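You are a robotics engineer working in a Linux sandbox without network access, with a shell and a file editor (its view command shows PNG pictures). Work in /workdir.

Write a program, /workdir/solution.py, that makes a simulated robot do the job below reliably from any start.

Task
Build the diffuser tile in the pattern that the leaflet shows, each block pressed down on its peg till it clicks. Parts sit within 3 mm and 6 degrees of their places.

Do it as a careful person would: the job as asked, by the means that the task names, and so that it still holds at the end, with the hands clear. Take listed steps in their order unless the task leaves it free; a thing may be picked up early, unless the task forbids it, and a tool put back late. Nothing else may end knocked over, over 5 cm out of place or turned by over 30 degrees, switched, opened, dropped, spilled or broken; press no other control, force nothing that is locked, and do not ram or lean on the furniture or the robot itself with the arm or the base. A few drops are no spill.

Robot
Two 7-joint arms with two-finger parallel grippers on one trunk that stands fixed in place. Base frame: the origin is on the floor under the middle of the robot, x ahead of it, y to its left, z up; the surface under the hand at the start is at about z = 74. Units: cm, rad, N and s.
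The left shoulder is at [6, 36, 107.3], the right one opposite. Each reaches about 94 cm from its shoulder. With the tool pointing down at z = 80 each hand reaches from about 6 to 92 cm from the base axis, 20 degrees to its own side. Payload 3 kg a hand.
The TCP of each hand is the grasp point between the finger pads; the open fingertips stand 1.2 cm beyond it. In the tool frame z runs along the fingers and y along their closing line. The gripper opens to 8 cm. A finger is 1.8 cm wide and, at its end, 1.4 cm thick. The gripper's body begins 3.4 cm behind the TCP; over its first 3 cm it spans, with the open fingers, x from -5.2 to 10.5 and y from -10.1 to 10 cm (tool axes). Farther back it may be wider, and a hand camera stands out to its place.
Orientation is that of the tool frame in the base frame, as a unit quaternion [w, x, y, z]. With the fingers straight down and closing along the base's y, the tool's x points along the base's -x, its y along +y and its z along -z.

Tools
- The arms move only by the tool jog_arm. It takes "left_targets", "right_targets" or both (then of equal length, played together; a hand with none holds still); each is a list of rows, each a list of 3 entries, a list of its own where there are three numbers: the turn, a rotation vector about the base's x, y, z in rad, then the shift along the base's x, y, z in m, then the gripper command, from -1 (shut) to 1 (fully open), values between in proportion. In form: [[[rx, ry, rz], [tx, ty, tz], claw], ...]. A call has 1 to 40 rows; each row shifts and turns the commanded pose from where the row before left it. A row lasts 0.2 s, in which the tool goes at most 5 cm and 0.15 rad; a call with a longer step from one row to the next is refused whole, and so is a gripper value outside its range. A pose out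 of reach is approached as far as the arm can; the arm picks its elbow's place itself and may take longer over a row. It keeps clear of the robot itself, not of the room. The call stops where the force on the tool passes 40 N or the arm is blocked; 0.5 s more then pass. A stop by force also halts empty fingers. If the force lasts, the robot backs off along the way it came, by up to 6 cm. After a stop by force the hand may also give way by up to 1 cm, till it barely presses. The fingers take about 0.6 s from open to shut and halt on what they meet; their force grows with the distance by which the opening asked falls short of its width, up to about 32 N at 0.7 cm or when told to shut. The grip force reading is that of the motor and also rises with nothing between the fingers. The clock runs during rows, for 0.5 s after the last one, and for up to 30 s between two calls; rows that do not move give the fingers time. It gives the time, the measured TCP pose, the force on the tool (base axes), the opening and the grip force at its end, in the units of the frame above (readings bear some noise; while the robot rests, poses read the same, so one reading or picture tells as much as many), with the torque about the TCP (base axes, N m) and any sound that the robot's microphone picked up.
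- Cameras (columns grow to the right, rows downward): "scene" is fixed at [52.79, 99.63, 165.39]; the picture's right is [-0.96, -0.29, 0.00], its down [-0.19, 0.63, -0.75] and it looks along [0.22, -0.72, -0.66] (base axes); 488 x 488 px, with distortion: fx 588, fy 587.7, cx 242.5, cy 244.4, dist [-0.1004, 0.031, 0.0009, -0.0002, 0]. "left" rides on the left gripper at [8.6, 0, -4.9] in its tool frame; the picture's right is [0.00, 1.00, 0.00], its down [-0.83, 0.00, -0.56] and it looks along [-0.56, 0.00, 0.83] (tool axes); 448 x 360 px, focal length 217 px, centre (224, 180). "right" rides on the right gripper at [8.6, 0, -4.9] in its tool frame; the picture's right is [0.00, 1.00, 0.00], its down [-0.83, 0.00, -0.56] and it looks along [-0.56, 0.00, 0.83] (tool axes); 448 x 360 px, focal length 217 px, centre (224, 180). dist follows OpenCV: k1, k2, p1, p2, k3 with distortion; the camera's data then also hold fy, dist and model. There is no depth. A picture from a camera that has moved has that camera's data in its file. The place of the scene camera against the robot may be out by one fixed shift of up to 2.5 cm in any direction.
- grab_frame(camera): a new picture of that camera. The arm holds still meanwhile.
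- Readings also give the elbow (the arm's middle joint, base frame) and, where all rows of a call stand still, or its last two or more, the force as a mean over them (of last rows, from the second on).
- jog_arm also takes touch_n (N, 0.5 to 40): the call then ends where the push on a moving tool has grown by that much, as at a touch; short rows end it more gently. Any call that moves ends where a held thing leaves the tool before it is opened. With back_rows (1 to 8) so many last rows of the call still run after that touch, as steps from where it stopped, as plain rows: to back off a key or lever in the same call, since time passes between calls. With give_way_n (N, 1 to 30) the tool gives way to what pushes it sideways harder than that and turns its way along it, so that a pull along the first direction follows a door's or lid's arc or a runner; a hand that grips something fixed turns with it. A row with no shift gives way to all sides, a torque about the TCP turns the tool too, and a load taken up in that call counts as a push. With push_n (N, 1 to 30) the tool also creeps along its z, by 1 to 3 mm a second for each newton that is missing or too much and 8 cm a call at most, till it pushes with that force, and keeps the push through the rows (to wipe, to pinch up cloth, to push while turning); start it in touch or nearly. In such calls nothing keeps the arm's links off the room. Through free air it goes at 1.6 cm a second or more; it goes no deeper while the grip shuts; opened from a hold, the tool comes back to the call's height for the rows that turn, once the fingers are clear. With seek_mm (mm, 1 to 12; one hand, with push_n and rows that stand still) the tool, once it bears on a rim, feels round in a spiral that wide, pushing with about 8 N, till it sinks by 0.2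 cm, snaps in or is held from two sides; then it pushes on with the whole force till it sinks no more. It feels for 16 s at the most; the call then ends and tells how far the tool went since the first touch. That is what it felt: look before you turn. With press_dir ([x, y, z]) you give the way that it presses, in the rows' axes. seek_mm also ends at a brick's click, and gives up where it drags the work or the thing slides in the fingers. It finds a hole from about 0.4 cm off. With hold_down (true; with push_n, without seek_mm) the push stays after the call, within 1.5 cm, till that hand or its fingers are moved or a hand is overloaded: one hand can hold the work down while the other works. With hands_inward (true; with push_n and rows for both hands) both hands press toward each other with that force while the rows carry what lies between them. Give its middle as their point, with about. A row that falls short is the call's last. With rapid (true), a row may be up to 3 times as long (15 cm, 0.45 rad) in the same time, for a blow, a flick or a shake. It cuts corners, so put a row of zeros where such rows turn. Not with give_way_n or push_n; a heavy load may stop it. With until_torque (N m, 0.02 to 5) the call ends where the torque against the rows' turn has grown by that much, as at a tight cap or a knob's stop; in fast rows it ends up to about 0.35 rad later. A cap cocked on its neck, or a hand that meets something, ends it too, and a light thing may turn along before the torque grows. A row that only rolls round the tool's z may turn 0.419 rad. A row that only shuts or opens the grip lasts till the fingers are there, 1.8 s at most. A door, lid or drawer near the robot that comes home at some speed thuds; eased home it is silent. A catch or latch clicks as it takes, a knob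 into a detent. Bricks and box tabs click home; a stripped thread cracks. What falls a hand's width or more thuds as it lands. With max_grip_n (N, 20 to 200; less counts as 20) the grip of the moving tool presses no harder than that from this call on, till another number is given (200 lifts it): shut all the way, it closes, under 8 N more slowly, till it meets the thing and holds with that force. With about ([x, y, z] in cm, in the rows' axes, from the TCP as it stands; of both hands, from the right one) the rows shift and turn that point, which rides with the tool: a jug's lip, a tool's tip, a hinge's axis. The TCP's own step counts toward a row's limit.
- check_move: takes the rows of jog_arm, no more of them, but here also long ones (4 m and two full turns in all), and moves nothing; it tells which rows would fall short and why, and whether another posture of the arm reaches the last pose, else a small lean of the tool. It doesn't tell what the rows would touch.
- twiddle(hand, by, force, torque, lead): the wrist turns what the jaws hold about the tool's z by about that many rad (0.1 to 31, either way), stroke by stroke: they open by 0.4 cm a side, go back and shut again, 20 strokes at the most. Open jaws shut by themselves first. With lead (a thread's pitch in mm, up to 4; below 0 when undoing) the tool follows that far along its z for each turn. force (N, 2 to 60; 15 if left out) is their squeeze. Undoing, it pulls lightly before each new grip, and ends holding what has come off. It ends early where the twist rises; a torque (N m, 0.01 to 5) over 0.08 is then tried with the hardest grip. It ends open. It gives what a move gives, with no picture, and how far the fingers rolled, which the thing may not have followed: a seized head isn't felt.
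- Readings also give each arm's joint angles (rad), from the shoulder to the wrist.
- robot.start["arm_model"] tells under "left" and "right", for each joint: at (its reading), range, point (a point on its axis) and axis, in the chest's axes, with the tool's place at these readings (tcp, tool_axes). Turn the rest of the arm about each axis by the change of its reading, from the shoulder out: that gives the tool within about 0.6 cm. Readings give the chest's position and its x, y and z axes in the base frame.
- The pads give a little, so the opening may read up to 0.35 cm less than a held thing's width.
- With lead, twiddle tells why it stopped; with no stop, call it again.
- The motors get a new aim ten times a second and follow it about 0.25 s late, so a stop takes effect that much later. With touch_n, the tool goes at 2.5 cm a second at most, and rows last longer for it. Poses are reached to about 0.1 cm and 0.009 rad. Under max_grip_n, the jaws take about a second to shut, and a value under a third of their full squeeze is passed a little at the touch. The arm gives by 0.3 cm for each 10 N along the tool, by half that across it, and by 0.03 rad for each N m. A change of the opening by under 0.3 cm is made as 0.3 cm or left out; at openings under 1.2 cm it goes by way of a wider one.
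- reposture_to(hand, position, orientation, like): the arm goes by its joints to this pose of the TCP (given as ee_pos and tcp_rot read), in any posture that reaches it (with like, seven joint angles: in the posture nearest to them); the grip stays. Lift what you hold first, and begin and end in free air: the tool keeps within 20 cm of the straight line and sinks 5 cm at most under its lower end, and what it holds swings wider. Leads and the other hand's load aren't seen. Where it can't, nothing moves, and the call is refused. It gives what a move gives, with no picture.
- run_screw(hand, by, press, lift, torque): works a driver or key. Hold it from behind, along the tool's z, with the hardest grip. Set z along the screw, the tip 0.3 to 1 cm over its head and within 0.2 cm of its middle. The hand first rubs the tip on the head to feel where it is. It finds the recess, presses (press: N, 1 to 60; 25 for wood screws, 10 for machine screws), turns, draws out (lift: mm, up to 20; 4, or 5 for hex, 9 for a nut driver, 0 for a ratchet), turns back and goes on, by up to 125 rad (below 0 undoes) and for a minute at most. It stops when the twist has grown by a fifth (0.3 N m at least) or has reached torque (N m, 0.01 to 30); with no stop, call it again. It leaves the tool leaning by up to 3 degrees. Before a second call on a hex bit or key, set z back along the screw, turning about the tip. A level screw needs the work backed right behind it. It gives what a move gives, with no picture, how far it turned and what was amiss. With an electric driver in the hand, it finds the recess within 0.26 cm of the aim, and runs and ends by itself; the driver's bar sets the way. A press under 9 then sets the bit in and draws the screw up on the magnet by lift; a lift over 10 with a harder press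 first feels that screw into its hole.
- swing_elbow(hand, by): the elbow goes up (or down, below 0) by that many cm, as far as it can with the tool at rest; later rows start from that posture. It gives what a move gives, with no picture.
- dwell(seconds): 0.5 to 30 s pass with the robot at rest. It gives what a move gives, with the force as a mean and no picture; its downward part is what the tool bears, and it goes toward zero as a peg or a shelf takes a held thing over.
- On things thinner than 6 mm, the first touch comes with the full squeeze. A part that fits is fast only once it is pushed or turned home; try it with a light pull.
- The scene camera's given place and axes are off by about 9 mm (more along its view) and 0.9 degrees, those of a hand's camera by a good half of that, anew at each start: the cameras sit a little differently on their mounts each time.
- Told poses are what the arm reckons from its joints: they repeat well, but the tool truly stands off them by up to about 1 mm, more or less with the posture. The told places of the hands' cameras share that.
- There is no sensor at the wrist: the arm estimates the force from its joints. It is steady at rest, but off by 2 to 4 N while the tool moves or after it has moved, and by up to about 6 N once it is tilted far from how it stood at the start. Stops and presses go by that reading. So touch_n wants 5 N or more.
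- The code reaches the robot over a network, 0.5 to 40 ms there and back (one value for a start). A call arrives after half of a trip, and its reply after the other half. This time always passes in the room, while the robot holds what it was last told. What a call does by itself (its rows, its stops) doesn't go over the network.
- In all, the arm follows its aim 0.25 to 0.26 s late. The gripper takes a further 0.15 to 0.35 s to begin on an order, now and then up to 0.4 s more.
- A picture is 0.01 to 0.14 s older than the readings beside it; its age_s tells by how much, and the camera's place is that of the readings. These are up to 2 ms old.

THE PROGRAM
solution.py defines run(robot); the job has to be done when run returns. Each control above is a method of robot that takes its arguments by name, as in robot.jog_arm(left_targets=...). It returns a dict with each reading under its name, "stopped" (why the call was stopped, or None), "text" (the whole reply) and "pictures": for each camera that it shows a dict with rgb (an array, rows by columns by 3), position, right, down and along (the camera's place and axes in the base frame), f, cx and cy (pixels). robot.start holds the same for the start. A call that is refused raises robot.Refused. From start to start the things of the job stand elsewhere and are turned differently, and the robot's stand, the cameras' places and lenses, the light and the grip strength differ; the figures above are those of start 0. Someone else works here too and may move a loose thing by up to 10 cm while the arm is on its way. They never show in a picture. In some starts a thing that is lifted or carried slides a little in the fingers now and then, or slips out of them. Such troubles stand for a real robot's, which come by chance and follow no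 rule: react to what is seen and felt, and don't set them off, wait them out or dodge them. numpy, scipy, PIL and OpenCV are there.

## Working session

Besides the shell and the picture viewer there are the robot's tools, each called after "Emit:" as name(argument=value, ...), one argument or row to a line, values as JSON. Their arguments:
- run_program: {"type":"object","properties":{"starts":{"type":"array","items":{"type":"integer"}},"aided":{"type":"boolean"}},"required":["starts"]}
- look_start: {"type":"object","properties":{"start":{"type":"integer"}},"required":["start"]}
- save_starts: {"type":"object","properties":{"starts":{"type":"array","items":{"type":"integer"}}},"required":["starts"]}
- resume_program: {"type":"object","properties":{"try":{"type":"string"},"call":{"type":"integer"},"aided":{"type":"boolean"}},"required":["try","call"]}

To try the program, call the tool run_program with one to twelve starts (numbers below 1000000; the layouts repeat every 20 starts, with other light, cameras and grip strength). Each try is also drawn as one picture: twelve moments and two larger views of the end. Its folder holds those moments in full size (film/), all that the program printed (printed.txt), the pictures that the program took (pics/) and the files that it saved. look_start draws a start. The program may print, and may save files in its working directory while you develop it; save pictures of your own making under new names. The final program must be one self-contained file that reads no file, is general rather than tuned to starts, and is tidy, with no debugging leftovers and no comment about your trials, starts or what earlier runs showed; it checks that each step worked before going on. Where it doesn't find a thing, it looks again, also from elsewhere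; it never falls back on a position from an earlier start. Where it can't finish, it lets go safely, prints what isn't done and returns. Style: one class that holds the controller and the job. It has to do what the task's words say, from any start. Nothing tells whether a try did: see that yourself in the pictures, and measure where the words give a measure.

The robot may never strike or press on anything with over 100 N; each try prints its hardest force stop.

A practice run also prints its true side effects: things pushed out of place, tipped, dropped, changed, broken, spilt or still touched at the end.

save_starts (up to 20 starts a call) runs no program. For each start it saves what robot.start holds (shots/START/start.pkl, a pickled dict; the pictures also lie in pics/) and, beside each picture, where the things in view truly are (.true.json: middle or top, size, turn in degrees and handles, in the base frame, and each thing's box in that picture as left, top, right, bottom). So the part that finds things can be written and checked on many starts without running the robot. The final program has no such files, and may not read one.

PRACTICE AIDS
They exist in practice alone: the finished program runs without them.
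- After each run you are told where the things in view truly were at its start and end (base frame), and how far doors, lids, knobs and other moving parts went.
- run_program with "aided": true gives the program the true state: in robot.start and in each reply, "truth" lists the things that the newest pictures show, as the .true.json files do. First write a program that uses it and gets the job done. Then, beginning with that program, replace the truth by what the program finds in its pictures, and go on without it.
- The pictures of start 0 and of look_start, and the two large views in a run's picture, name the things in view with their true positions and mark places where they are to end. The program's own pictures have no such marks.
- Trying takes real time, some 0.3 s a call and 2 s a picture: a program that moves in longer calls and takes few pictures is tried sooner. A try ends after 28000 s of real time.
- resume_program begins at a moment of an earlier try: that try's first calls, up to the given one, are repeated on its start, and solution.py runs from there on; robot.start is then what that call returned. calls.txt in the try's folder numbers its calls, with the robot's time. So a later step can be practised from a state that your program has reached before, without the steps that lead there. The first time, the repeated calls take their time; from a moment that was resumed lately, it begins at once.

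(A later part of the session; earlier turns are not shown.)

```bash
cd /workdir && cat src/50_blocks.py
```

```text
    # ------------------------------------------------------------------ finding blocks

    def block(self, kind, centre, rotation, **more):
        """A block; its z axis runs from the end with the hole to its top."""
        return self.box(centre, np.array([WIDTH, WIDTH, LENGTH[kind]]) / 2, rotation, kind=kind, **{"moves": 0, "doubtful": False, **more})

    def block_outline(self, kind, spacing):
        return self.outline(self.box_edges(self.block(kind, UP, None).half), spacing)

    def likeness(self, view, kind):
        """For each pixel, how much its colour is that of this kind of wood, up to 255."""
        if kind not in view.maps:
            red, green, blue = np.log(view.smooth + 8).transpose(2, 0, 1)
            colour = np.stack([red - green, green - blue, red], -1)
            fit = {name: (1 + (((colour - mean) / spread) ** 2).sum(-1) / 8) ** -5 for name, (mean, spread) in COLOURS.items()}
            for name in LENGTH:
                view.maps[name] = (255 * fit[name] / (sum(fit.values()) + 0.003)).astype(np.uint8)
        return view.maps[kind]

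    def scene(self, views, solids):
        """Pictures, with the solids that are known to hide things in them."""
        return Record(views=views, solids=solids, depths=[self.depth_map(view, solids) for view in views])

    def colour_scores(self, scene, kind, points):
        """For each set of points: how much those in view have the colour of this kind."""
        total, count = np.zeros((2, len(points)))
        for view, depth in zip(scene.views, scene.depths):
            eye, axes = self.camera(view)
            pixels = self.project(view, points, (eye, axes)) + 0.5
            seen = self.inside(view, pixels)
            u, v = np.moveaxis((pixels * seen[..., None]).astype(int), -1, 0)
            seen &= (points - eye) @ axes[:, 2] < depth[v // 3, u // 3] + 0.5
            total += (self.likeness(view, kind)[v, u] * seen).sum(1) / 255
            count += seen.sum(1)
        return total / (count + 0.1 * points.shape[1])

    def block_scores(self, scene, kind, centres, rotations, blur):
        """How well a block of this kind at each of many poses explains the pictures, from 0 to 1."""
        inner = np.array(list(itertools.product((-1, 1), (-1, 1), (-1, -0.33, 0.33, 1)))) * (self.block(kind, UP, None).half - 0.4)
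        colour = self.colour_scores(scene, kind, centres[:, None] + inner @ rotations.swapaxes(1, 2))
        scores = np.zeros(len(centres))
        likely = colour > 0.6 * colour.max()
        scores[likely] = self.edge_scores(scene, self.block_outline(kind, 1.1), centres[likely], rotations[likely], blur)[0]
        return scores * colour

    def refine_block(self, scene, block, spread):
        """The block, fitted to the edges near it, with its score and the share of its outline that lies on edges."""
        def place(numbers, view):
            return self.camera(view), (block.centre + numbers[:3], self.turn(numbers[3:]) @ block.rotation)

        numbers, support, count = self.fit_edges(scene.views, self.block_outline(block.kind, 0.35), place, np.array(spread),
                                                 scene.solids, (5, 3, 2, 1.5))
        centre, rotation = place(numbers, scene.views[0])[1]
        return self.block(block.kind, centre, rotation, moves=block.moves, doubtful=block.doubtful, support=support * min(count / 40, 1),
                          score=self.block_scores(scene, block.kind, centre[None], rotation[None], 1)[0])

    def search_standing(self, scene, kind):
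        """Blocks of this kind that stand on the board."""
        spots = self.plate.centre[:2] + np.mgrid[-28:22:0.5, -46:46:0.5].reshape(2, -1).T
        centres = np.column_stack([spots, np.full(len(spots), self.floor + LENGTH[kind] / 2)])
        centres = centres[self.colour_scores(scene, kind, centres[:, None] + np.outer([0, LENGTH[kind] / 2 - 0.5], UP)) > 0.4]
        if not len(centres):
            return []
        turns = np.array([self.turn(yaw * DEG * UP) for yaw in range(0, 90, 10)])
        centres, rotations = np.repeat(centres, len(turns), 0), np.tile(turns, (len(centres), 1, 1))
        scores = self.block_scores(scene, kind, centres, rotations, 2)
        found = []
        while scores.max() > 0.12 and len(found) < 8:
            best = scores.argmax()
            found.append(self.refine_block(scene, self.block(kind, centres[best], rotations[best]), STANDING))
            scores[np.linalg.norm(centres - centres[best], axis=1) < 3] = 0
        return found

    def search_fallen(self, scene, kind, places):
        """Blocks of this kind that lie any way round, with their middle near one of the places."""
        likeness = self.colour_scores(scene, kind, places[:, None] + np.vstack([np.eye(3), -np.eye(3)]))
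        places, likeness = places[likeness > 0.35], likeness[likeness > 0.35]
        free = self.gaps([self.box(place, np.zeros(3)) for place in places], scene.solids).min(1) > 1 if len(places) else []
        if not np.any(free):
            return []
        random, count, chances = self.random, 30000, (likeness * free) ** 4
        centres = random.choice(places, count, p=chances / chances.sum()) + random.uniform(-0.5, 0.5, (count, 3))
        tilts = random.normal(0, 0.4, (count, 2)) * random.integers(2, size=(count, 1))
        angles = np.column_stack([random.uniform(0, 2 * np.pi, count), tilts + np.outer(random.random(count) < 0.7, [np.pi / 2, 0])])
        rotations = Rotation.from_euler("ZXY", angles).as_matrix()
        scores = self.block_scores(scene, kind, centres, rotations, 4)
        for keep, step, blur in ((400, 0.5, 4), (250, 0.4, 3), (150, 0.3, 3), (100, 0.25, 2), (60, 0.2, 2), (40, 0.12, 1)):
            best, tries = self.distinct(centres, rotations, scores, keep), 12000 // keep
            steps = random.normal(0, step, (len(best), tries, 6)) * (random.random((len(best), tries, 6)) < 0.6)
            steps[:, 0] = 0
            centres = (centres[best, None] + steps[..., :3]).reshape(-1, 3)
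            rotations = self.turn(steps[..., 3:].reshape(-1, 3) / 3) @ np.repeat(rotations[best], tries, 0)
            scores = self.block_scores(scene, kind, centres, rotations, blur)
            best = scores.reshape(-1, tries).argmax(1) + tries * np.arange(len(best))
            centres, rotations, scores = centres[best], rotations[best], scores[best]
        return [self.refine_block(scene, self.block(kind, centres[k], rotations[k], doubtful=True), FALLEN)
                for k in self.distinct(centres, rotations, scores, 6)]

    def search_lost(self, scene, kind):
        """The same, in ever wider rings round the place where a block was last handled, till one is clearly seen."""
        places = self.plate.centre + np.mgrid[-26:21, -48:49, -1:14].reshape(3, -1).T
        middle = self.plate.centre if self.handled_at is None else self.handled_at
        rings, found = np.digitize(np.linalg.norm((places - middle)[:, :2], axis=1), (7, 12, 18, 28)), []
        for ring in np.unique(rings):
            for block in filter(self.has_room, self.search_fallen(scene, kind, places[rings == ring])):
                block.score *= self.agreement(scene, block) * 0.7 ** self.misled(block)
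                found.append(block)
            if any(block.score > 0.22 for block in found):
                break
        return found

    @staticmethod
    def distinct(centres, rotations, scores, count):
        """The best of many poses, leaving out those that are nearly the same as a better one."""
        order, chosen = np.argsort(-scores)[:3000], []
        while len(order) and len(chosen) < count:
            chosen.append(order[0])
            cosines = abs(rotations[order[0]].T @ rotations[order])
            same = (cosines[:, 2, 2] > 0.98) & (cosines[:, 0].max(1) > 0.98)
            order = order[~same | (np.linalg.norm(centres[order] - centres[order[0]], axis=1) > 0.6)]
        return np.array(chosen)

    def missing(self):
        """The kinds of which fewer blocks are known than the tile still takes."""
        return [kind for kind in LENGTH if len(self.open_cells(kind)) > sum(block.kind == kind for block in self.loose)]

    def has_room(self, block):
        return self.gaps([block], self.solids()).min() > -0.5

    def admit(self, found, least):
        """Adds the best of the found blocks to the known ones, as far as they are missing and have room."""
        for block in sorted(found, key=lambda block: -block.score):
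            if block.score > least and block.kind in self.missing() and self.has_room(block):
                self.loose.append(block)

    def agreement(self, scene, block):
        """The share of the block's outline that lies on edges, with each picture allowed to be a little off."""
        def place(numbers, view):
            return self.camera(view), (block.centre + numbers[:3], self.turn(numbers[3:]) @ block.rotation)

        outline, spread = self.block_outline(block.kind, 0.35), np.repeat([0.1, 0.01], 3)
        supports, counts = np.transpose([self.fit_edges([view], outline, place, spread, scene.solids, (3, 2, 1.5))[1:]
                                         for view in scene.views])
        return supports @ counts / (counts.sum() + 20)

    def hole_sign(self, scene, block):
        """Up to 1 if the pictures show a hole's rim in the block's lower end, down to -1 if they show none."""
        ring = np.array([(x, y, 0) for x, y in itertools.product((-1, -0.5, 0, 0.5, 1), repeat=2) if abs(x) != abs(y) and 1 in (abs(x), abs(y))])
        rings = np.vstack([(HOLE_HALF + out) * ring for out in (-0.28, 0.27, 0.82)])
        points = block.centre + (rings - UP * block.half[2]) @ block.rotation.T
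        least = 0.25 + 0.3 * max(-block.rotation[2, 2], 0)  # an end that faces the light shows more contrast
        total, weight = 0.0, 0.1
        for view in scene.views:
            eye = self.camera(view)[0]
            pixels, sight = self.project(view, points), points - eye
            facing = sight[0] @ block.rotation[:, 2] / np.linalg.norm(sight[0]) - 0.25
            if facing > 0 and self.inside(view, pixels).all() and self.first_hit(eye, sight, self.fingers(view) + scene.solids).min() > 1:
                colours = np.log(cv2.remap(view.smooth, np.float32(pixels)[None], None, cv2.INTER_LINEAR) + 6).reshape(3, -1, 3)
                across, beside = np.linalg.norm(np.diff(colours, axis=0), axis=2)
                total += facing * np.clip((np.median(across - beside) - least) / 0.2, -1, 1)
                weight += facing
        return total / weight

    def examine(self, scene, block):
        """The block that the pictures show near the given one, whichever way its hole points; None if there is none."""
        found = self.search_fallen(scene, block.kind, block.centre + np.mgrid[-3:4, -3:4, -3:4].reshape(3, -1).T)
        best = max(found + [self.refine_block(scene, block, FALLEN)], key=lambda block: self.agreement(scene, block) + block.score)
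        if abs(LENGTH[block.kind] - WIDTH) < 1:
            turned = [self.block(block.kind, best.centre, best.rotation @ self.turn(axis * np.pi / 2)) for axis in np.eye(3)]
            best = max((self.refine_block(scene, block, FALLEN) for block in turned), key=lambda block: self.agreement(scene, block))
        if best.score < 0.1 or self.agreement(scene, best) < 0.6:
            return None
        rotation, level = best.rotation, np.argmax(abs(best.rotation[2]))
        if abs(rotation[2, level]) > np.cos(3 * DEG):
            rotation = self.turn(np.cross(rotation[:, level], UP) * np.sign(rotation[2, level])) @ rotation
        return self.block(block.kind, best.centre, rotation, moves=block.moves)

    def end_views(self, hand, block):
        """Pictures of both ends of a block that lies on its side."""
        views = []
        for out in (block.rotation[:, 2], -block.rotation[:, 2]) if abs(block.rotation[2, 2]) < 0.7 else ():
            rotation = self.attitude(np.arctan2(-out[1], -out[0]), 14 * DEG)
            views.append(self.look_from(hand, self.viewpoint(hand, block.centre + out * block.half[2], rotation, 14)))
        return [view for view in views if view]

    def inspect(self, block):
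        """Looks at a block from all round and close by, to learn how it lies and where its hole is."""
        hand = min(HANDS, key=lambda hand: np.linalg.norm(block.centre - self.shoulder(hand)))
        views = self.circle(hand, block.centre, ROUND_BLOCK, 15)
        seen = self.examine(self.scene(views, self.solids(block)), block) if views else None
        if seen is None:
            self.forget(block)
            self.mirages.append(block.centre)
            raise self.Trouble(f"a {block.kind} block is not where it seemed to be")
        scene = self.scene(views + self.end_views(hand, seen), self.solids(block))
        expected = 0.3 * block.rotation[:, 2] if block.moves else 0.02 * UP
        flipped = self.block(seen.kind, seen.centre, seen.rotation @ self.turn([np.pi, 0, 0]), moves=seen.moves)
        self.forget(block)
        self.loose.append(max(seen, flipped, key=lambda way: self.hole_sign(scene, way) + way.rotation[:, 2] @ expected / 2))

    def survey_views(self, hand):
        """Pictures of the board on this hand's side of the plate."""
        spots = ((-7, 14, -10), (-9, 28, -10), (3, 28, 0), (1, 16, 0))
        shift = np.append(self.random.uniform(-2, 2, 2), 0) * min(len(self.failures), 2)
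        views = [self.look_from(hand, (self.plate.centre + shift + [ahead, SIDE[hand] * aside, 24], self.attitude(0, lean * DEG)))
                 for ahead, aside, lean in spots]
        return [view for view in views if view]

    def survey(self):
        """Finds all the blocks that are not yet seated."""
        views = [view for hand in HANDS for view in self.survey_views(hand)]
        known = [self.refine_block(self.scene(views, self.solids(block)), block, STANDING) for block in self.loose]
        self.loose = []
        self.admit([block for block in known if block.support > 0.4], 0.22)
        for _ in range(0 if known else 2):
            scene = self.scene(views, self.solids())
            self.admit([block for kind in self.missing() for block in self.search_standing(scene, kind)], 0.22)
        if self.missing():
            hand = HANDS[len(self.failures) % 2]
            views += self.circle(hand, self.plate.centre, ROUND_PLATE, 26)
        while kinds := self.missing():
            scene, count = self.scene(views, self.solids()), len(self.loose)
            found = [block for kind in kinds for block in self.search_lost(scene, kind)]
            self.admit(found, max([0.05] + [0.8 * block.score for block in found]))
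            if len(self.loose) == count:
                raise self.Trouble(f"a {kinds[0]} block was not found")
        self.board = self.board or self.find_board(self.scene(views, self.solids()))
        self.surveyed = True

    def find_board(self, scene):
        """The board, from its four edges; where one is not seen, it reaches as far as the things on it."""
        centre, rotation = self.plate.centre - UP * PLATE_THICK, self.plate.rotation
        line = self.outline([((0, -14, 0), (0, 14, 0), UP, UP)], 0.5)
        extents = []
        for quarter in range(4):
            turned = self.turn(quarter * np.pi / 2 * UP) @ rotation
            distances = max((solid.centre - centre) @ turned[:, 0] + solid.half[0] for solid in scene.solids) + np.arange(0.6, 15, 0.1)
            scores = self.edge_scores(scene, line, centre + np.outer(distances, turned[:, 0]), np.tile(turned, (len(distances), 1, 1)), 1)[0]
            extents.append(distances[np.argmax(scores > max(0.25, 0.6 * scores.max()))])
        high, low = np.append(extents[:2], 0), -np.append(extents[2:], 0)
        return self.box(centre + rotation @ (high + low) / 2, (high - low) / 2, rotation)

    def share_in_view(self, scene, block):
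        return self.edge_scores(scene, self.block_outline(block.kind, 1.1), block.centre[None], block.rotation[None], 2)[1][0]

    def check_block(self, view, block):
        """Sets the block's place as this picture shows it, if it is still about where it was."""
        scene = self.scene([view], self.solids(block))
        if self.share_in_view(scene, block) < 0.25:
            return
        trials = [(block.centre + [dx, dy, 0], self.turn(yaw * DEG * UP) @ block.rotation)
                  for dx, dy in itertools.product(np.arange(-0.8, 0.9, 0.2), repeat=2) for yaw in range(-8, 9, 4)]
        centres, rotations = map(np.array, zip(*trials))
        best = self.block_scores(scene, block.kind, centres, rotations, 2).argmax()
        starts = block, self.block(block.kind, centres[best], rotations[best])
        fitted = max((self.refine_block(scene, start, NUDGED) for start in starts), key=lambda block: self.agreement(scene, block))
        if self.agreement(scene, fitted) < 0.5:
            raise self.Trouble(f"a {block.kind} block is no longer where it was")
        block.centre, block.rotation = fitted.centre, fitted.rotation

    def check_others(self, view):
        """Checks that the loose blocks in plain view are still in their places."""
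        for block in self.loose:
            scene = self.scene([view], self.solids(block))
            if self.share_in_view(scene, block) > 0.4 and not self.misled(block):
                if self.block_scores(scene, block.kind, block.centre[None], block.rotation[None], 3)[0] < 0.035:
                    self.mirages.append(block.centre)
                    raise self.Trouble(f"a {block.kind} block nearby is no longer where it was")

    def misled(self, block):
        """How often a block was wrongly taken to be about where this one is."""
        return sum(np.linalg.norm(block.centre - place) < 4 for place in self.mirages)

    def check_held(self, view):
        """Sets the held block's pose in the tool's frame as the picture shows it; it may have slid between the pads."""
        held, (position, rotation) = self.held[view.hand], view.tool
        outline = self.block_outline(held.kind, 0.2)

        def fit(centre, turned, freedom):
            def place(numbers, _):
                return self.camera(view), (position + rotation @ (centre + numbers[:3]), rotation @ self.turn(numbers[3:]) @ turned)

            numbers, support, _ = self.fit_edges([view], outline, place, np.array([0.3, 0.05, 0.3, 1e-4, freedom, 1e-4]), [], (6, 4, 2.5, 2))
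            return self.block(held.kind, centre + numbers[:3], self.turn(numbers[3:]) @ turned, moves=held.moves, support=support)

        dx, pitch, dz = np.mgrid[-1.2:1.25:0.1, -30:31:2, -1:1.9:0.1].reshape(3, -1)
        turns = self.turn(np.outer(pitch * DEG, [0, 1, 0]))
        centres, rotations = turns @ held.centre + np.column_stack([dx, 0 * dx, dz]), turns @ held.rotation
        scores = self.edge_scores(self.scene([view], []), self.block_outline(held.kind, 0.8), position + centres @ rotation.T,
                                  rotation @ rotations, 1)[0]
        starts = [(held.centre, held.rotation)] + [(centres[k], rotations[k]) for k in np.argsort(-scores)[:40:8]]
        turned = max((fit(*start, 0.1) for start in starts), key=lambda block: block.support)
        straight = fit(turned.centre, held.rotation, 1e-4)
        pitch = Rotation.from_matrix(turned.rotation @ held.rotation.T).magnitude()
        best = straight if straight.support > turned.support - (0.15 if pitch < 2.5 * DEG else 0.03) else turned
        held.doubtful = best.support <= 0.45
        self.held[view.hand] = held if held.doubtful else best
        return not held.doubtful
```

```bash
cd /workdir && cat src/60_plan.py
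```

```text
    # ------------------------------------------------------------------ planning

    def hold(self, kind, angle, point, cost=0.0):
        """A block in the tool's frame: the tool stands at that angle to its axis, with the TCP at that point in it."""
        rotation = self.attitude(0, angle * DEG).T
        return self.block(kind, -rotation @ point, rotation, cost=cost, angle=angle)

    @staticmethod
    def width(held):
        return 2 * abs(held.rotation[1]) @ held.half

    def top_holds(self, kind):
        """The ways of holding a block by its top, as it must be held to go on a peg."""
        return [self.hold(kind, angle, UP * (LENGTH[kind] / 2 - depth), (angle / 20) ** 2 + 0.8 - depth)
                for angle in range(-25, 26, 5) for depth in (0.8, 0.55, 0.3)]

    def all_holds(self, kind):
        """The ways of holding a block from any side."""
        if kind not in self.holds:
            ends = LENGTH[kind] / 2 - 0.9
            self.holds[kind] = self.top_holds(kind) + [
                self.hold(kind, side * angle, np.array([-side * out, 0, along]), 2 + out + abs(along) / 4)
                for side, angle, out in itertools.product((-1, 1), range(35, 181, 5), (0.5, 1.2))
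                for along in np.linspace(-ends, ends, 3 if ends < 3 else 5)]
            for held in self.holds[kind]:
                held.tumbles = self.fewest_tumbles(held)
        return self.holds[kind]

    def fewest_tumbles(self, held):
        """How many quarter turns from upright a block is at best, when it is put down out of this hold."""
        for tumbles, quarter in itertools.product(range(2), (0, 2)):
            target = self.block(held.kind, np.zeros(3), self.turn([0, -tumbles * np.pi / 2, 0]))
            pose = self.pose_for(held, target, quarter)
            lowest = min(map(self.bottom, self.hand_boxes(pose, RELEASING)))
            if -pose[1][2, 2] > np.cos(MOST_LEAN) and lowest > self.bottom(target) + LEAST_GAP:
                return tumbles
        return 2

    def pose_for(self, held, target, quarter):
        """The tool's pose at which a block so held lies as the target does, turned about its axis by quarters."""
        rotation = target.rotation @ self.turn(quarter * np.pi / 2 * UP) @ held.rotation.T
        return target.centre - rotation @ held.centre, rotation

    def pose_cost(self, hand, pose, rise, margin):
        """How awkward a pose is for the arm, with the way that far up from it; infinite if it cannot be reached."""
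        axis = pose[1][:, 2]
        if -axis[2] < np.cos(MOST_LEAN + 0.1 * margin) or abs(pose[1][2, 1]) > np.sin(MOST_ROLL):
            return np.inf
        slack, room = min(self.slack(hand, pose), self.slack(hand, self.backed(pose, rise))), self.heading(hand, pose)[1]
        apart = np.linalg.norm((pose[0] - HAND_LENGTH * axis - self.parking(self.other(hand))[0])[:2])
        if slack < LEAST_SLACK - 0.5 * margin or room < (5 - 2 * margin) * DEG or apart < 26 - margin:
            return np.inf
        failures = sum(other == hand and self.near((np.append(place[:2], pose[0][2]), rotation), pose, 4, 0.39)
                       for other, (place, rotation) in self.failures)
        bent_back = max(slack / 40 - axis @ self.inward(hand, pose[0]) - 0.85, 0)
        return 1.5 / min(slack, 4) + 0.2 / min(room, 1.5) + 8 * bent_back + failures ** 2

    def way_clearances(self, hand, poses, opening, obstacles):
        """The empty hand's clearance at each pose and on its way there."""
        return np.min([self.clearances(hand, [self.backed(pose, back) for pose in poses], opening, obstacles) for back in (0, 2.5)], 0)

    def pose_costs(self, hand, poses, opening, obstacles, rise, margin=0):
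        """The same for many poses, which must also be clear.  A margin of 1 lets a planned pose be slightly off."""
        costs = np.array([self.pose_cost(hand, pose, rise, margin) for pose in poses])
        within = np.flatnonzero(costs < np.inf)
        gaps = self.way_clearances(hand, [poses[k] for k in within], opening, obstacles)
        costs[within] += np.where(gaps > LEAST_GAP - 0.3 * margin, 0.5 / np.clip(gaps, 0.1, 1.5), np.inf)
        return costs

    def grips(self, block, holds, opening, obstacles):
        """For each hand and number of a hold that can be had on the block: the cost and quarter of its best side."""
        poses = [self.pose_for(held, block, quarter) for held in holds for quarter in range(4)]
        rise = max(LENGTH[block.kind], 5) if self.upright(block) else 5
        table = {}
        for hand in HANDS:
            costs = self.pose_costs(hand, poses, opening, obstacles, rise).reshape(-1, 4)
            table.update({(hand, k): (row.min(), row.argmin()) for k, row in enumerate(costs) if row.min() < np.inf})
        return table

    def plan_direct(self, kind, *without):
        """The easiest move of a block to a cell that can be made now, such that the other blocks also get a cell."""
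        blocks, cells, holds = [block for block in self.loose if block.kind == kind], self.open_cells(kind), self.top_holds(kind)
        leaving = [self.grips(self.seat(cell), holds, RELEASING, self.obstacles(*without)) for cell in cells]

        def moves(*gone):
            table, costs = {}, np.full((len(blocks), len(cells)), 100.0)
            for row, block in enumerate(blocks):
                for (hand, k), (cost, quarter) in self.grips(block, holds, PICKING, self.obstacles(block, *gone, *without)).items():
                    for column, leave in enumerate(leaving):
                        way = np.linalg.norm(block.centre - self.seat(cells[column]).centre)
                        total = cost + holds[k].cost + leave.get((hand, k), [np.inf])[0] + way ** 2 / 1000
                        if total < costs[row, column]:
                            costs[row, column] = total
                            table[row, column] = Record(block=block, hand=hand, held=holds[k], quarter=quarter, cell=cells[column], opening=PICKING)
            return table, costs

        (now, costs), (_, later) = moves(), moves(*blocks)

        def total_cost(pair):
            rest = np.delete(np.delete(later, pair[0], 0), pair[1], 1)
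            return 1.2 * costs[pair] + rest[linear_sum_assignment(rest)].sum()

        return now[min(now, key=total_cost)] if now else None

    def free_spots(self, *gone):
        """The roomiest places on the board, each with how good it is."""
        spots = self.board_spots(3.3)
        spots = spots[abs((spots - self.plate.centre) @ self.plate.rotation)[:, :2].max(1) > PLATE_HALF + 1.3 * WIDTH]
        room = np.min([np.linalg.norm((spots - solid.centre)[:, :2], axis=1) for solid in self.solids(*gone)], 0).clip(0, 14)
        edge = (self.board.half - abs((spots - self.board.centre) @ self.board.rotation))[:, :2].min(1).clip(0, 9)
        costs = np.linalg.norm(spots - self.reading["chest position"], axis=1) / 6 - room / 2 - edge / 2
        return [(costs[k], spots[k]) for k in np.argsort(costs) if room[k] > 6][:40]

    def reachable(self, hand, poses, costs, via):
        """The numbers of the poses, cheapest first, that the arm gets to by way of others.  No turn fails twice."""
        failed = []
        for k in np.argsort(costs)[:np.isfinite(costs).sum()]:
            if not any(self.near(pose, poses[k], np.inf, 0.39) for pose in failed):
                if self.reaches(hand, [*via, self.raised(poses[k], 4), poses[k]]):
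                    yield k
                else:
                    failed.append(poses[k])

    def placement(self, hand, held, *gone, margin=0, via=()):
        """Where to put a held block down: upright if it can be, else so that it can be taken and turned further."""
        obstacles, choices = self.obstacles(*gone), []
        roll = self.turn(UP * np.pi / 4 * (min(abs(held.rotation[1, :2])) > 0.4))
        rests = [(tumbles, self.turn(yaw * DEG * UP) @ self.plate.rotation @ self.turn([0, -tumbles * np.pi / 2, 0]) @ roll)
                 for tumbles, yaws in enumerate(([0], range(0, 360, 30), [0])) for yaw in yaws]
        for cost, spot in self.free_spots(*gone):
            for tumbles, rotation in rests:
                target = self.block(held.kind, spot, rotation, doubtful=tumbles > 0 or held.rotation[2, 2] > -0.85, moves=held.moves + 1)
                target.centre[2] += self.floor - self.bottom(target)
                overhang = abs((spot - self.board.centre) @ self.board.rotation) + abs(self.board.rotation.T @ rotation) @ target.half - self.board.half
                if overhang[:2].max() < 0 and self.gaps([target], self.solids(*gone)).min() > 2:
                    choices += [Record(cost=cost + 20 * tumbles, tumbles=tumbles, target=target, quarter=quarter) for quarter in range(4)]
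        poses = [self.pose_for(held, choice.target, choice.quarter) for choice in choices]
        costs = self.pose_costs(hand, poses, self.width(held) + LITTLE_PLAY, obstacles, 6, margin) + [choice.cost for choice in choices]
        fallback = None
        for k in itertools.islice(self.reachable(hand, poses, costs, via), 30):
            choice, fallback = choices[k], fallback or choices[k]
            onward = [hold for hold in self.all_holds(held.kind) if hold.tumbles < choice.tumbles]
            if not choice.tumbles or self.grips(choice.target, onward, PICKING, obstacles + [choice.target]):
                return choice
        return fallback if margin else None

    def placement_after(self, hand, grip, held, *gone, margin=0):
        """The same for a block that is yet to be gripped at that pose; None if the arm cannot get there."""
        via = [self.backed(grip, 5), grip, self.raised(grip, 4)]
        return self.placement(hand, held, *gone, margin=margin, via=via) if self.reaches(hand, via) else None

    def plan_lift(self, block, *without):
        """A move that takes the block to a free place, where it is as near to upright as it can be."""
        holds = self.all_holds(block.kind)
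        table = self.grips(block, holds, PICKING, self.obstacles(*without))
        tried = set()
        for hand, k in sorted(table, key=lambda way: (holds[way[1]].tumbles, table[way][0] + holds[way[1]].cost)):
            if (hand, holds[k].angle, holds[k].tumbles) not in tried:
                tried.add((hand, holds[k].angle, holds[k].tumbles))
                choice = self.placement_after(hand, self.pose_for(holds[k], block, table[hand, k][1]), holds[k], block, *without)
                if choice and choice.tumbles <= holds[k].tumbles:
                    return Record(block=block, hand=hand, held=holds[k], quarter=table[hand, k][1], cell=None, opening=PICKING)
        return None

    def gripped(self, block, pose, width):
        """The block in the frame of a tool whose fingers have closed on it, to that width; its faces turn to the pads."""
        rotation = pose[1].T @ block.rotation
        k = np.argmax(abs(rotation[1]) * (abs(2 * block.half - width) < 0.3))
        if abs(2 * block.half[k] - width) < 0.3:
            rotation = Rotation.align_vectors([0, np.sign(rotation[1, k]), 0], rotation[:, k])[0].as_matrix() @ rotation
        return self.block(block.kind, (block.centre - pose[0]) @ pose[1] * [1, 0, 1], rotation, moves=block.moves)

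    def pinch(self, hand, block, axes, room, opening):
        """The clearest pose, a little askew if need be, in which the fingers close along the y of the block's axes given.

        The pads' middle stays within room (along their x and z) of the block's.  Gives the pose and its clearance.
        """
        limits, obstacles = np.array([np.inf, 0.3, *room]), self.obstacles()
        numbers = np.sin(self.random.uniform(-1.5, 1.5, (1500, 4))) * [0, *limits[1:]] + np.outer(self.random.uniform(0, 2 * np.pi, 1500), [1, 0, 0, 0])
        for step in (0.5, 0.3, 0.2, 0.1, 0):
            rotations = axes @ Rotation.from_euler("YX", numbers[:, :2]).as_matrix()
            poses = list(zip(block.centre + numbers[:, 2:] @ axes[:, ::2].T - 0.5 * rotations[:, :, 2], rotations))
            costs = np.array([self.pose_cost(hand, pose, 5, 0) for pose in poses])
            within = np.flatnonzero(costs < np.inf)
            if not len(within):
                return None, -np.inf
            gaps = self.way_clearances(hand, [poses[k] for k in within], opening, obstacles)
            awkward = costs[within] + 10 * abs(numbers[within, 1]) + np.linalg.norm(numbers[within, 2:], axis=1)
            order = np.argsort(0.02 * awkward - np.minimum(gaps, 0.4))
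            pose, gap, best = poses[within[order[0]]], gaps[order[0]], numbers[within[order[:12]]]
            numbers = np.vstack([best, np.repeat(best, 15, 0) + self.random.normal(0, step, (15 * len(best), 4)) * [0.5, 0.25, 1, 1]])
            numbers = numbers.clip(-limits, limits)
        return pose, gap

    def plan_rescue(self, block):
        """A move that takes a block to a free place by any pinch: on two sides, by its ends or across two edges."""
        length = LENGTH[block.kind]
        pinches = [(quarter * UP, WIDTH, (WIDTH, length)) for quarter in range(4)]
        pinches += [(np.array([side, 0, 0]), length, (WIDTH, WIDTH)) for side in (-1, 1) if length + PLAY < OPEN]
        pinches += [((quarter + 0.5) * UP, WIDTH * np.sqrt(2), (0, length)) for quarter in range(4)]
        for (quarters, width, face), hand in itertools.product(pinches, HANDS):
            axes, opening = block.rotation @ self.turn(quarters * np.pi / 2), width + LITTLE_PLAY
            if abs(axes[2, 1]) < np.sin(MOST_ROLL + 0.3):
                pose, gap = self.pinch(hand, block, axes, np.maximum(np.array(face) / 2 - 0.3, 0), opening)
                if gap > 0.15 and self.placement_after(hand, pose, self.gripped(block, pose, width), block, margin=0.1):
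                    held = self.block(block.kind, (block.centre - pose[0]) @ pose[1], pose[1].T @ block.rotation)
                    return Record(block=block, hand=hand, held=held, quarter=0, opening=opening, cell=None)
        return None

    def astray(self, block):
        """Whether a block has fallen over, or lies on the plate or on something else."""
        return not self.upright(block) or self.bottom(block) > self.floor + 0.5

    def plan(self, kind):
        """The next move: of a block that is astray, else of one of this kind; failing that, of one that is in the way."""
        astray = [block for block in self.loose if self.astray(block)]

        def attempt(*without):
            if astray:
                return next(filter(None, (self.plan_lift(block, *without) for block in astray)), None)
            return self.plan_direct(kind, *without)

        if astray:
            self.park(*HANDS)
        move = attempt() or next(filter(None, map(self.plan_rescue, astray)), None)
        if move:
            return move
        self.park(*HANDS)
        wanted = astray or [block for block in self.loose if block.kind == kind] + [self.seat(cell) for cell in self.open_cells(kind)]
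        costs = []
        for block in self.loose:
            distance = min(np.linalg.norm((other.centre - block.centre)[:2]) for other in wanted)
            if distance < 14:
                costs.append((30 * block.moves - 20 * bool(attempt(block)) + distance, block))
        for _, block in sorted(costs, key=lambda pair: pair[0]):
            move = self.plan_lift(block)
            if move:
                return move
        raise self.Trouble(f"a {wanted[0].kind} block cannot be reached")
```

```bash
cd /workdir && cat src/70_job.py
```

```text
    # ------------------------------------------------------------------ handling

    def forget(self, block):
        self.loose = [other for other in self.loose if other is not block]

    def feel_height(self, hand):
        """Touches the top of a standing block with shut fingers, and calibrates the camera anew with that height."""
        choices = [(block, self.pose_for(self.hold(block.kind, 0, UP * (block.half[2] + FINGER_TIP), 0), block, quarter))
                   for block in self.loose if not self.astray(block) for quarter in range(4)]
        costs = [self.pose_costs(hand, [self.raised(pose, -0.8)], SHUT, self.obstacles(block), 5)[0]
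                 + np.linalg.norm(block.centre - self.plate.centre) / 50 for block, pose in choices]
        if not np.isfinite(costs).any():
            return
        block, pose = choices[np.argmin(costs)]
        self.go(hand, self.above(hand, pose, 3))
        self.check_block(self.look(hand), block)
        self.set_fingers(hand, SHUT)
        self.follow(hand, [self.raised(pose, 1.2)], 2.0, touch_n=8)
        if self.slide(hand, -2 * UP, 0.15, touch_n=6):
            raise self.Trouble(f"the top of a {block.kind} block was not felt")
        self.rest(hand, 4, push_n=6)
        floor = self.pose(hand)[0][2] - FINGER_TIP - LENGTH[block.kind]
        self.slide(hand, 4 * UP)
        self.set_fingers(hand, OPEN)
        if abs(floor - self.floor) > 0.8:
            raise self.Trouble(f"the top of a {block.kind} block was felt at the wrong height")
        self.plate.centre[2] = floor + PLATE_THICK
        self.calibrate(hand, self.circles[hand], height_known=True)
        for block in self.loose:
            if not self.astray(block):
                block.centre[2] = floor + block.half[2]

    def take(self, move):
        """Looks at the block from close by, grips it and lifts it."""
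        block, hand, self.handled_at = move.block, move.hand, move.block.centre
        self.go(hand, self.above(hand, self.pose_for(move.held, block, move.quarter), 4.5))
        self.set_fingers(hand, move.opening)
        view = self.look(hand)
        self.check_block(view, block)
        self.check_others(view)
        pose = self.pose_for(move.held, block, move.quarter)
        if not self.settle(hand, self.backed(pose, np.linalg.norm(self.pose(hand)[0] - pose[0])), np.zeros(3)):
            raise self.Trouble("the hand could not be lined up with a block")
        if not self.lower(hand, pose[0]):
            raise self.Trouble("the hand met something on its way down to a block")
        self.set_fingers(hand, SHUT)
        width, position = self.reading[hand + "_width"], self.pose(hand)[0]
        if width < WIDTH - 0.8 or move.cell and abs(width - WIDTH + 0.03) > 0.25:
            block.doubtful = True
            raise self.Trouble(f"the fingers did not close squarely on a {block.kind} block")
        self.forget(block)
        self.held[hand] = self.gripped(block, (position, pose[1]), width)
        if not self.slide(hand, self.above(hand, self.pose(hand), 1.5)[0] - position):
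            raise self.Trouble(f"a {block.kind} block could not be lifted")

    def let_go(self, hand):
        self.held[hand] = None
        self.set_fingers(hand, self.reading[hand + "_width"] + LITTLE_PLAY)
        self.slide(hand, self.backed(self.pose(hand), 4)[0] - self.pose(hand)[0])

    def set_down(self, hand):
        """Puts the held block down on a free part of the board."""
        for _ in range(3):
            choice = self.placement(hand, self.held[hand]) or self.placement(hand, self.held[hand], margin=1)
            if choice is None:
                break
            self.go(hand, self.above(hand, self.pose_for(self.held[hand], choice.target, choice.quarter), 2))
            self.check_held(self.look(hand))
            goal = self.pose_for(self.held[hand], choice.target, choice.quarter)
            if self.pose_costs(hand, [goal], self.width(self.held[hand]) + LITTLE_PLAY, self.obstacles(), 6, 1)[0] == np.inf:
                continue
            if not self.settle(hand, self.above(hand, goal, 2), np.zeros(3)):
                raise self.Trouble("a block could not be brought over a free place")
            if self.lower(hand, goal[0] + 1.2 * UP):
                self.slide(hand, -3 * UP, 0.15, touch_n=6)
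            choice.target.doubtful |= self.held[hand].doubtful or abs(self.pose(hand)[0][2] - goal[0][2]) > 0.5
            choice.target.centre[:2] = self.carried(self.held[hand], self.pose(hand)).centre[:2]
            self.loose.append(choice.target)
            self.let_go(hand)
            return
        raise self.Trouble("there is no place to put a block down")

    def mount_block(self, hand, cell):
        """Carries the held block to its cell, sets it on the peg and presses it home; tells whether that worked."""
        for _ in range(4):
            poses = [self.pose_for(self.held[hand], self.seat(cell), quarter) for quarter in range(4)]
            costs = self.pose_costs(hand, poses, RELEASING, self.obstacles(), max(LENGTH[self.pattern[cell]], 5), 1)
            costs += [0.1 * self.yaw_to(hand, pose) for pose in poses]
            if costs.min() == np.inf:
                return False
            self.go(hand, self.above(hand, poses[costs.argmin()], 2))
            view = self.look(hand)
            if not self.check_held(view):
                return False
            self.refine_plate(view)
            held = self.held[hand]
            goal = self.pose_for(held, self.seat(cell), costs.argmin())
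            if self.pose_costs(hand, [goal], RELEASING, self.obstacles(), 5, 1)[0] == np.inf:
                continue
            if self.settle(hand, self.above(hand, goal, 2, 0.8), held.centre - held.rotation[:, 2] * held.half[2]) and self.find_peg(hand, goal):
                home = self.clicked or self.press(hand, (10, 20))
                self.let_go(hand)
                self.finish(hand, cell, home)
                return True
            self.slide(hand, (self.above(hand, goal, 2)[0][2] - self.pose(hand)[0][2]) * UP)
        return False

    def find_peg(self, hand, goal):
        """Lowers the held block, feeling round for the peg if it comes to rest on top of it; tells whether it is on."""
        self.clicked = False
        self.lower(hand, np.append(self.pose(hand)[0][:2], goal[0][2] + 0.35))
        if 0.75 < self.pose(hand)[0][2] - goal[0][2] < PEG_HEIGHT + 0.6:
            self.rest(hand, 5, push_n=10, press_dir=[0, 0, -1], seek_mm=4)
        return self.clicked or self.pose(hand)[0][2] - goal[0][2] < 0.75

    def downward(self, hand):
        """The way to press for a straight push: a little inward, as the arm gives outward under load."""
        way = 0.14 * self.inward(hand, self.pose(hand)[0]) - UP
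        return way / np.linalg.norm(way)

    def press(self, hand, forces):
        """Pushes down, harder and harder, till the block clicks."""
        for force in forces:
            self.rest(hand, 5, push_n=force, press_dir=self.downward(hand).tolist())
            if self.clicked:
                break
        return self.clicked

    def tamp(self, hand, cell):
        """With the hand above a block that is on its peg: presses on its top with shut fingers till it clicks."""
        seat = self.seat(cell)
        top = seat.centre + UP * seat.half[2]
        self.set_fingers(hand, SHUT)
        position, rotation = self.pose(hand)
        tip = rotation @ [0.9 * np.sign(-rotation[2, 0]) * (abs(rotation[2, 0]) > 0.05), 0, FINGER_TIP]
        self.slide(hand, np.append((top - tip - position)[:2], 0))
        self.clicked = False
        self.lower(hand, top - tip + 0.3 * UP)
        if not self.press(hand, (15, 30)):
            self.slide(hand, 1.2 * self.downward(hand), 0.06)
        height = self.pose(hand)[0][2] + tip[2] - top[2]
        self.slide(hand, 5 * UP)
        self.set_fingers(hand, RELEASING)
        if not self.clicked and abs(height) > 0.2:
            raise self.Trouble(f"a {seat.kind} block did not click home")
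        return self.clicked

    def finish(self, hand, cell, home):
        """Counts the cell as done, once its block is pressed home."""
        if not (home or self.tamp(hand, cell) or self.tamp(hand, cell)):
            self.silent.add(cell)
        self.seated.add(cell)

    def peg_under(self, block):
        """The cell in which a loose block sits on its own peg, or None."""
        for cell in self.open_cells(block.kind):
            offset = block.centre - self.seat(cell).centre
            if np.linalg.norm(offset[:2]) < 0.5 and abs(offset[2]) < 0.8 and block.rotation[2, 2] > 0.98:
                return cell
        return None

    def press_home(self, block, cell):
        """Presses a block home that has dropped onto its peg."""
        holds = [self.hold(block.kind, angle, UP * (block.half[2] + FINGER_TIP), abs(angle) / 10) for angle in range(-25, 26, 5)]
        table = self.grips(self.seat(cell), holds, SHUT, self.obstacles(block))
        if not table:
            raise self.Trouble(f"a {block.kind} block on its peg cannot be reached")
        hand, k = min(table, key=lambda way: table[way][0] + holds[way[1]].cost)
        self.go(hand, self.above(hand, self.pose_for(holds[k], self.seat(cell), table[hand, k][1]), 2))
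        self.finish(hand, cell, False)
        self.forget(block)

    # ------------------------------------------------------------------ the job

    def calibrate_cameras(self):
        if self.plate is None:
            self.find_plate()
        for hand in sorted(set(HANDS) - set(self.circles), key=lambda hand: np.linalg.norm(self.plate.centre - self.shoulder(hand))):
            self.measure_plate(hand)

    def know_blocks(self):
        """Makes sure that it is known how each loose block lies."""
        if not self.surveyed:
            self.survey()
        for block in [block for block in self.loose if block.doubtful]:
            self.inspect(block)

    def calibrate_height(self, hand):
        self.know_blocks()
        self.feel_height(hand)

    def seat_one(self, kind):
        """Seats one more block, with whatever has to be stood up or moved aside first."""
        for _ in range(10):
            self.know_blocks()
            for block in self.loose:
                if cell := self.peg_under(block):
                    return self.press_home(block, cell)
            move = self.plan(kind)
            self.take(move)
            if move.cell and self.mount_block(move.hand, move.cell):
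                return None
            if move.cell:
                self.failures.append((move.hand, self.pose(move.hand)))
            self.set_down(move.hand)
            self.loose[-1].doubtful |= move.cell is not None
        raise self.Trouble(f"no {kind} block could be brought to its peg")

    def recover(self):
        """Draws the hands back and puts down what they hold; what lies where has to be looked at anew."""
        for hand in HANDS:
            if not self.held[hand] and self.opening[hand] == SHUT and self.reading[hand + "_width"] > 1:
                self.set_fingers(hand, min(self.reading[hand + "_width"] + 1, OPEN))
            pose = self.pose(hand)
            if self.held[hand]:
                self.slide(hand, 3 * UP)
                self.check_held(self.look(hand))
                self.surveyed = True
                self.set_down(hand)
            elif self.plate and pose[0][2] < self.floor + 18:
                high = self.raised(pose, self.floor + 21 - pose[0][2])
                self.follow(hand, [self.backed(pose, 3), self.within_reach(hand, high, LEAST_SLACK)])
        self.surveyed = False

    def persist(self, step, *arguments, tries=10):
        """Does a step; if it goes wrong, recovers and does it again."""
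        trouble = None
        for _ in range(tries):
            try:
                if trouble:
                    self.recover()
                return step(*arguments)
            except (self.Trouble, self.robot.Refused) as error:
                trouble = error
                print("Trouble:", trouble)
                self.failures += [(hand, self.pose(hand)) for hand in HANDS if not self.parked(hand)]
        raise self.Trouble(str(trouble))

    def clear_hands(self):
        """Puts down what is still held, on whatever is below if there is no better place, and parks the hands."""
        for hand in filter(self.held.get, HANDS):
            with contextlib.suppress(self.Trouble):
                self.recover()
            if self.held[hand]:
                self.lower(hand, np.append(self.pose(hand)[0][:2], self.floor))
                self.let_go(hand)
        self.park(*HANDS)

    def run(self):
        try:
            self.persist(self.calibrate_cameras, tries=3)
            self.persist(self.read_leaflet, tries=2)
            for hand in HANDS:
                self.persist(self.calibrate_height, hand)
            for kind in LENGTH:
                while self.open_cells(kind):
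                    self.persist(self.seat_one, kind)
            print("The tile is built." + (f"  No click was heard from {len(self.silent)} of its blocks." if self.silent else ""))
        except self.Trouble as trouble:
            left = ", ".join(f"{len(self.open_cells(kind))} {kind}" for kind in LENGTH) if self.pattern else "all"
            print(f"Not done: {trouble}.  Blocks still to be seated: {left}.")
        try:
            self.persist(self.clear_hands, tries=3)
        except self.Trouble as trouble:
            print(f"The hands could not be cleared: {trouble}.")


def run(robot):
    TileBuilder(robot).run()
```

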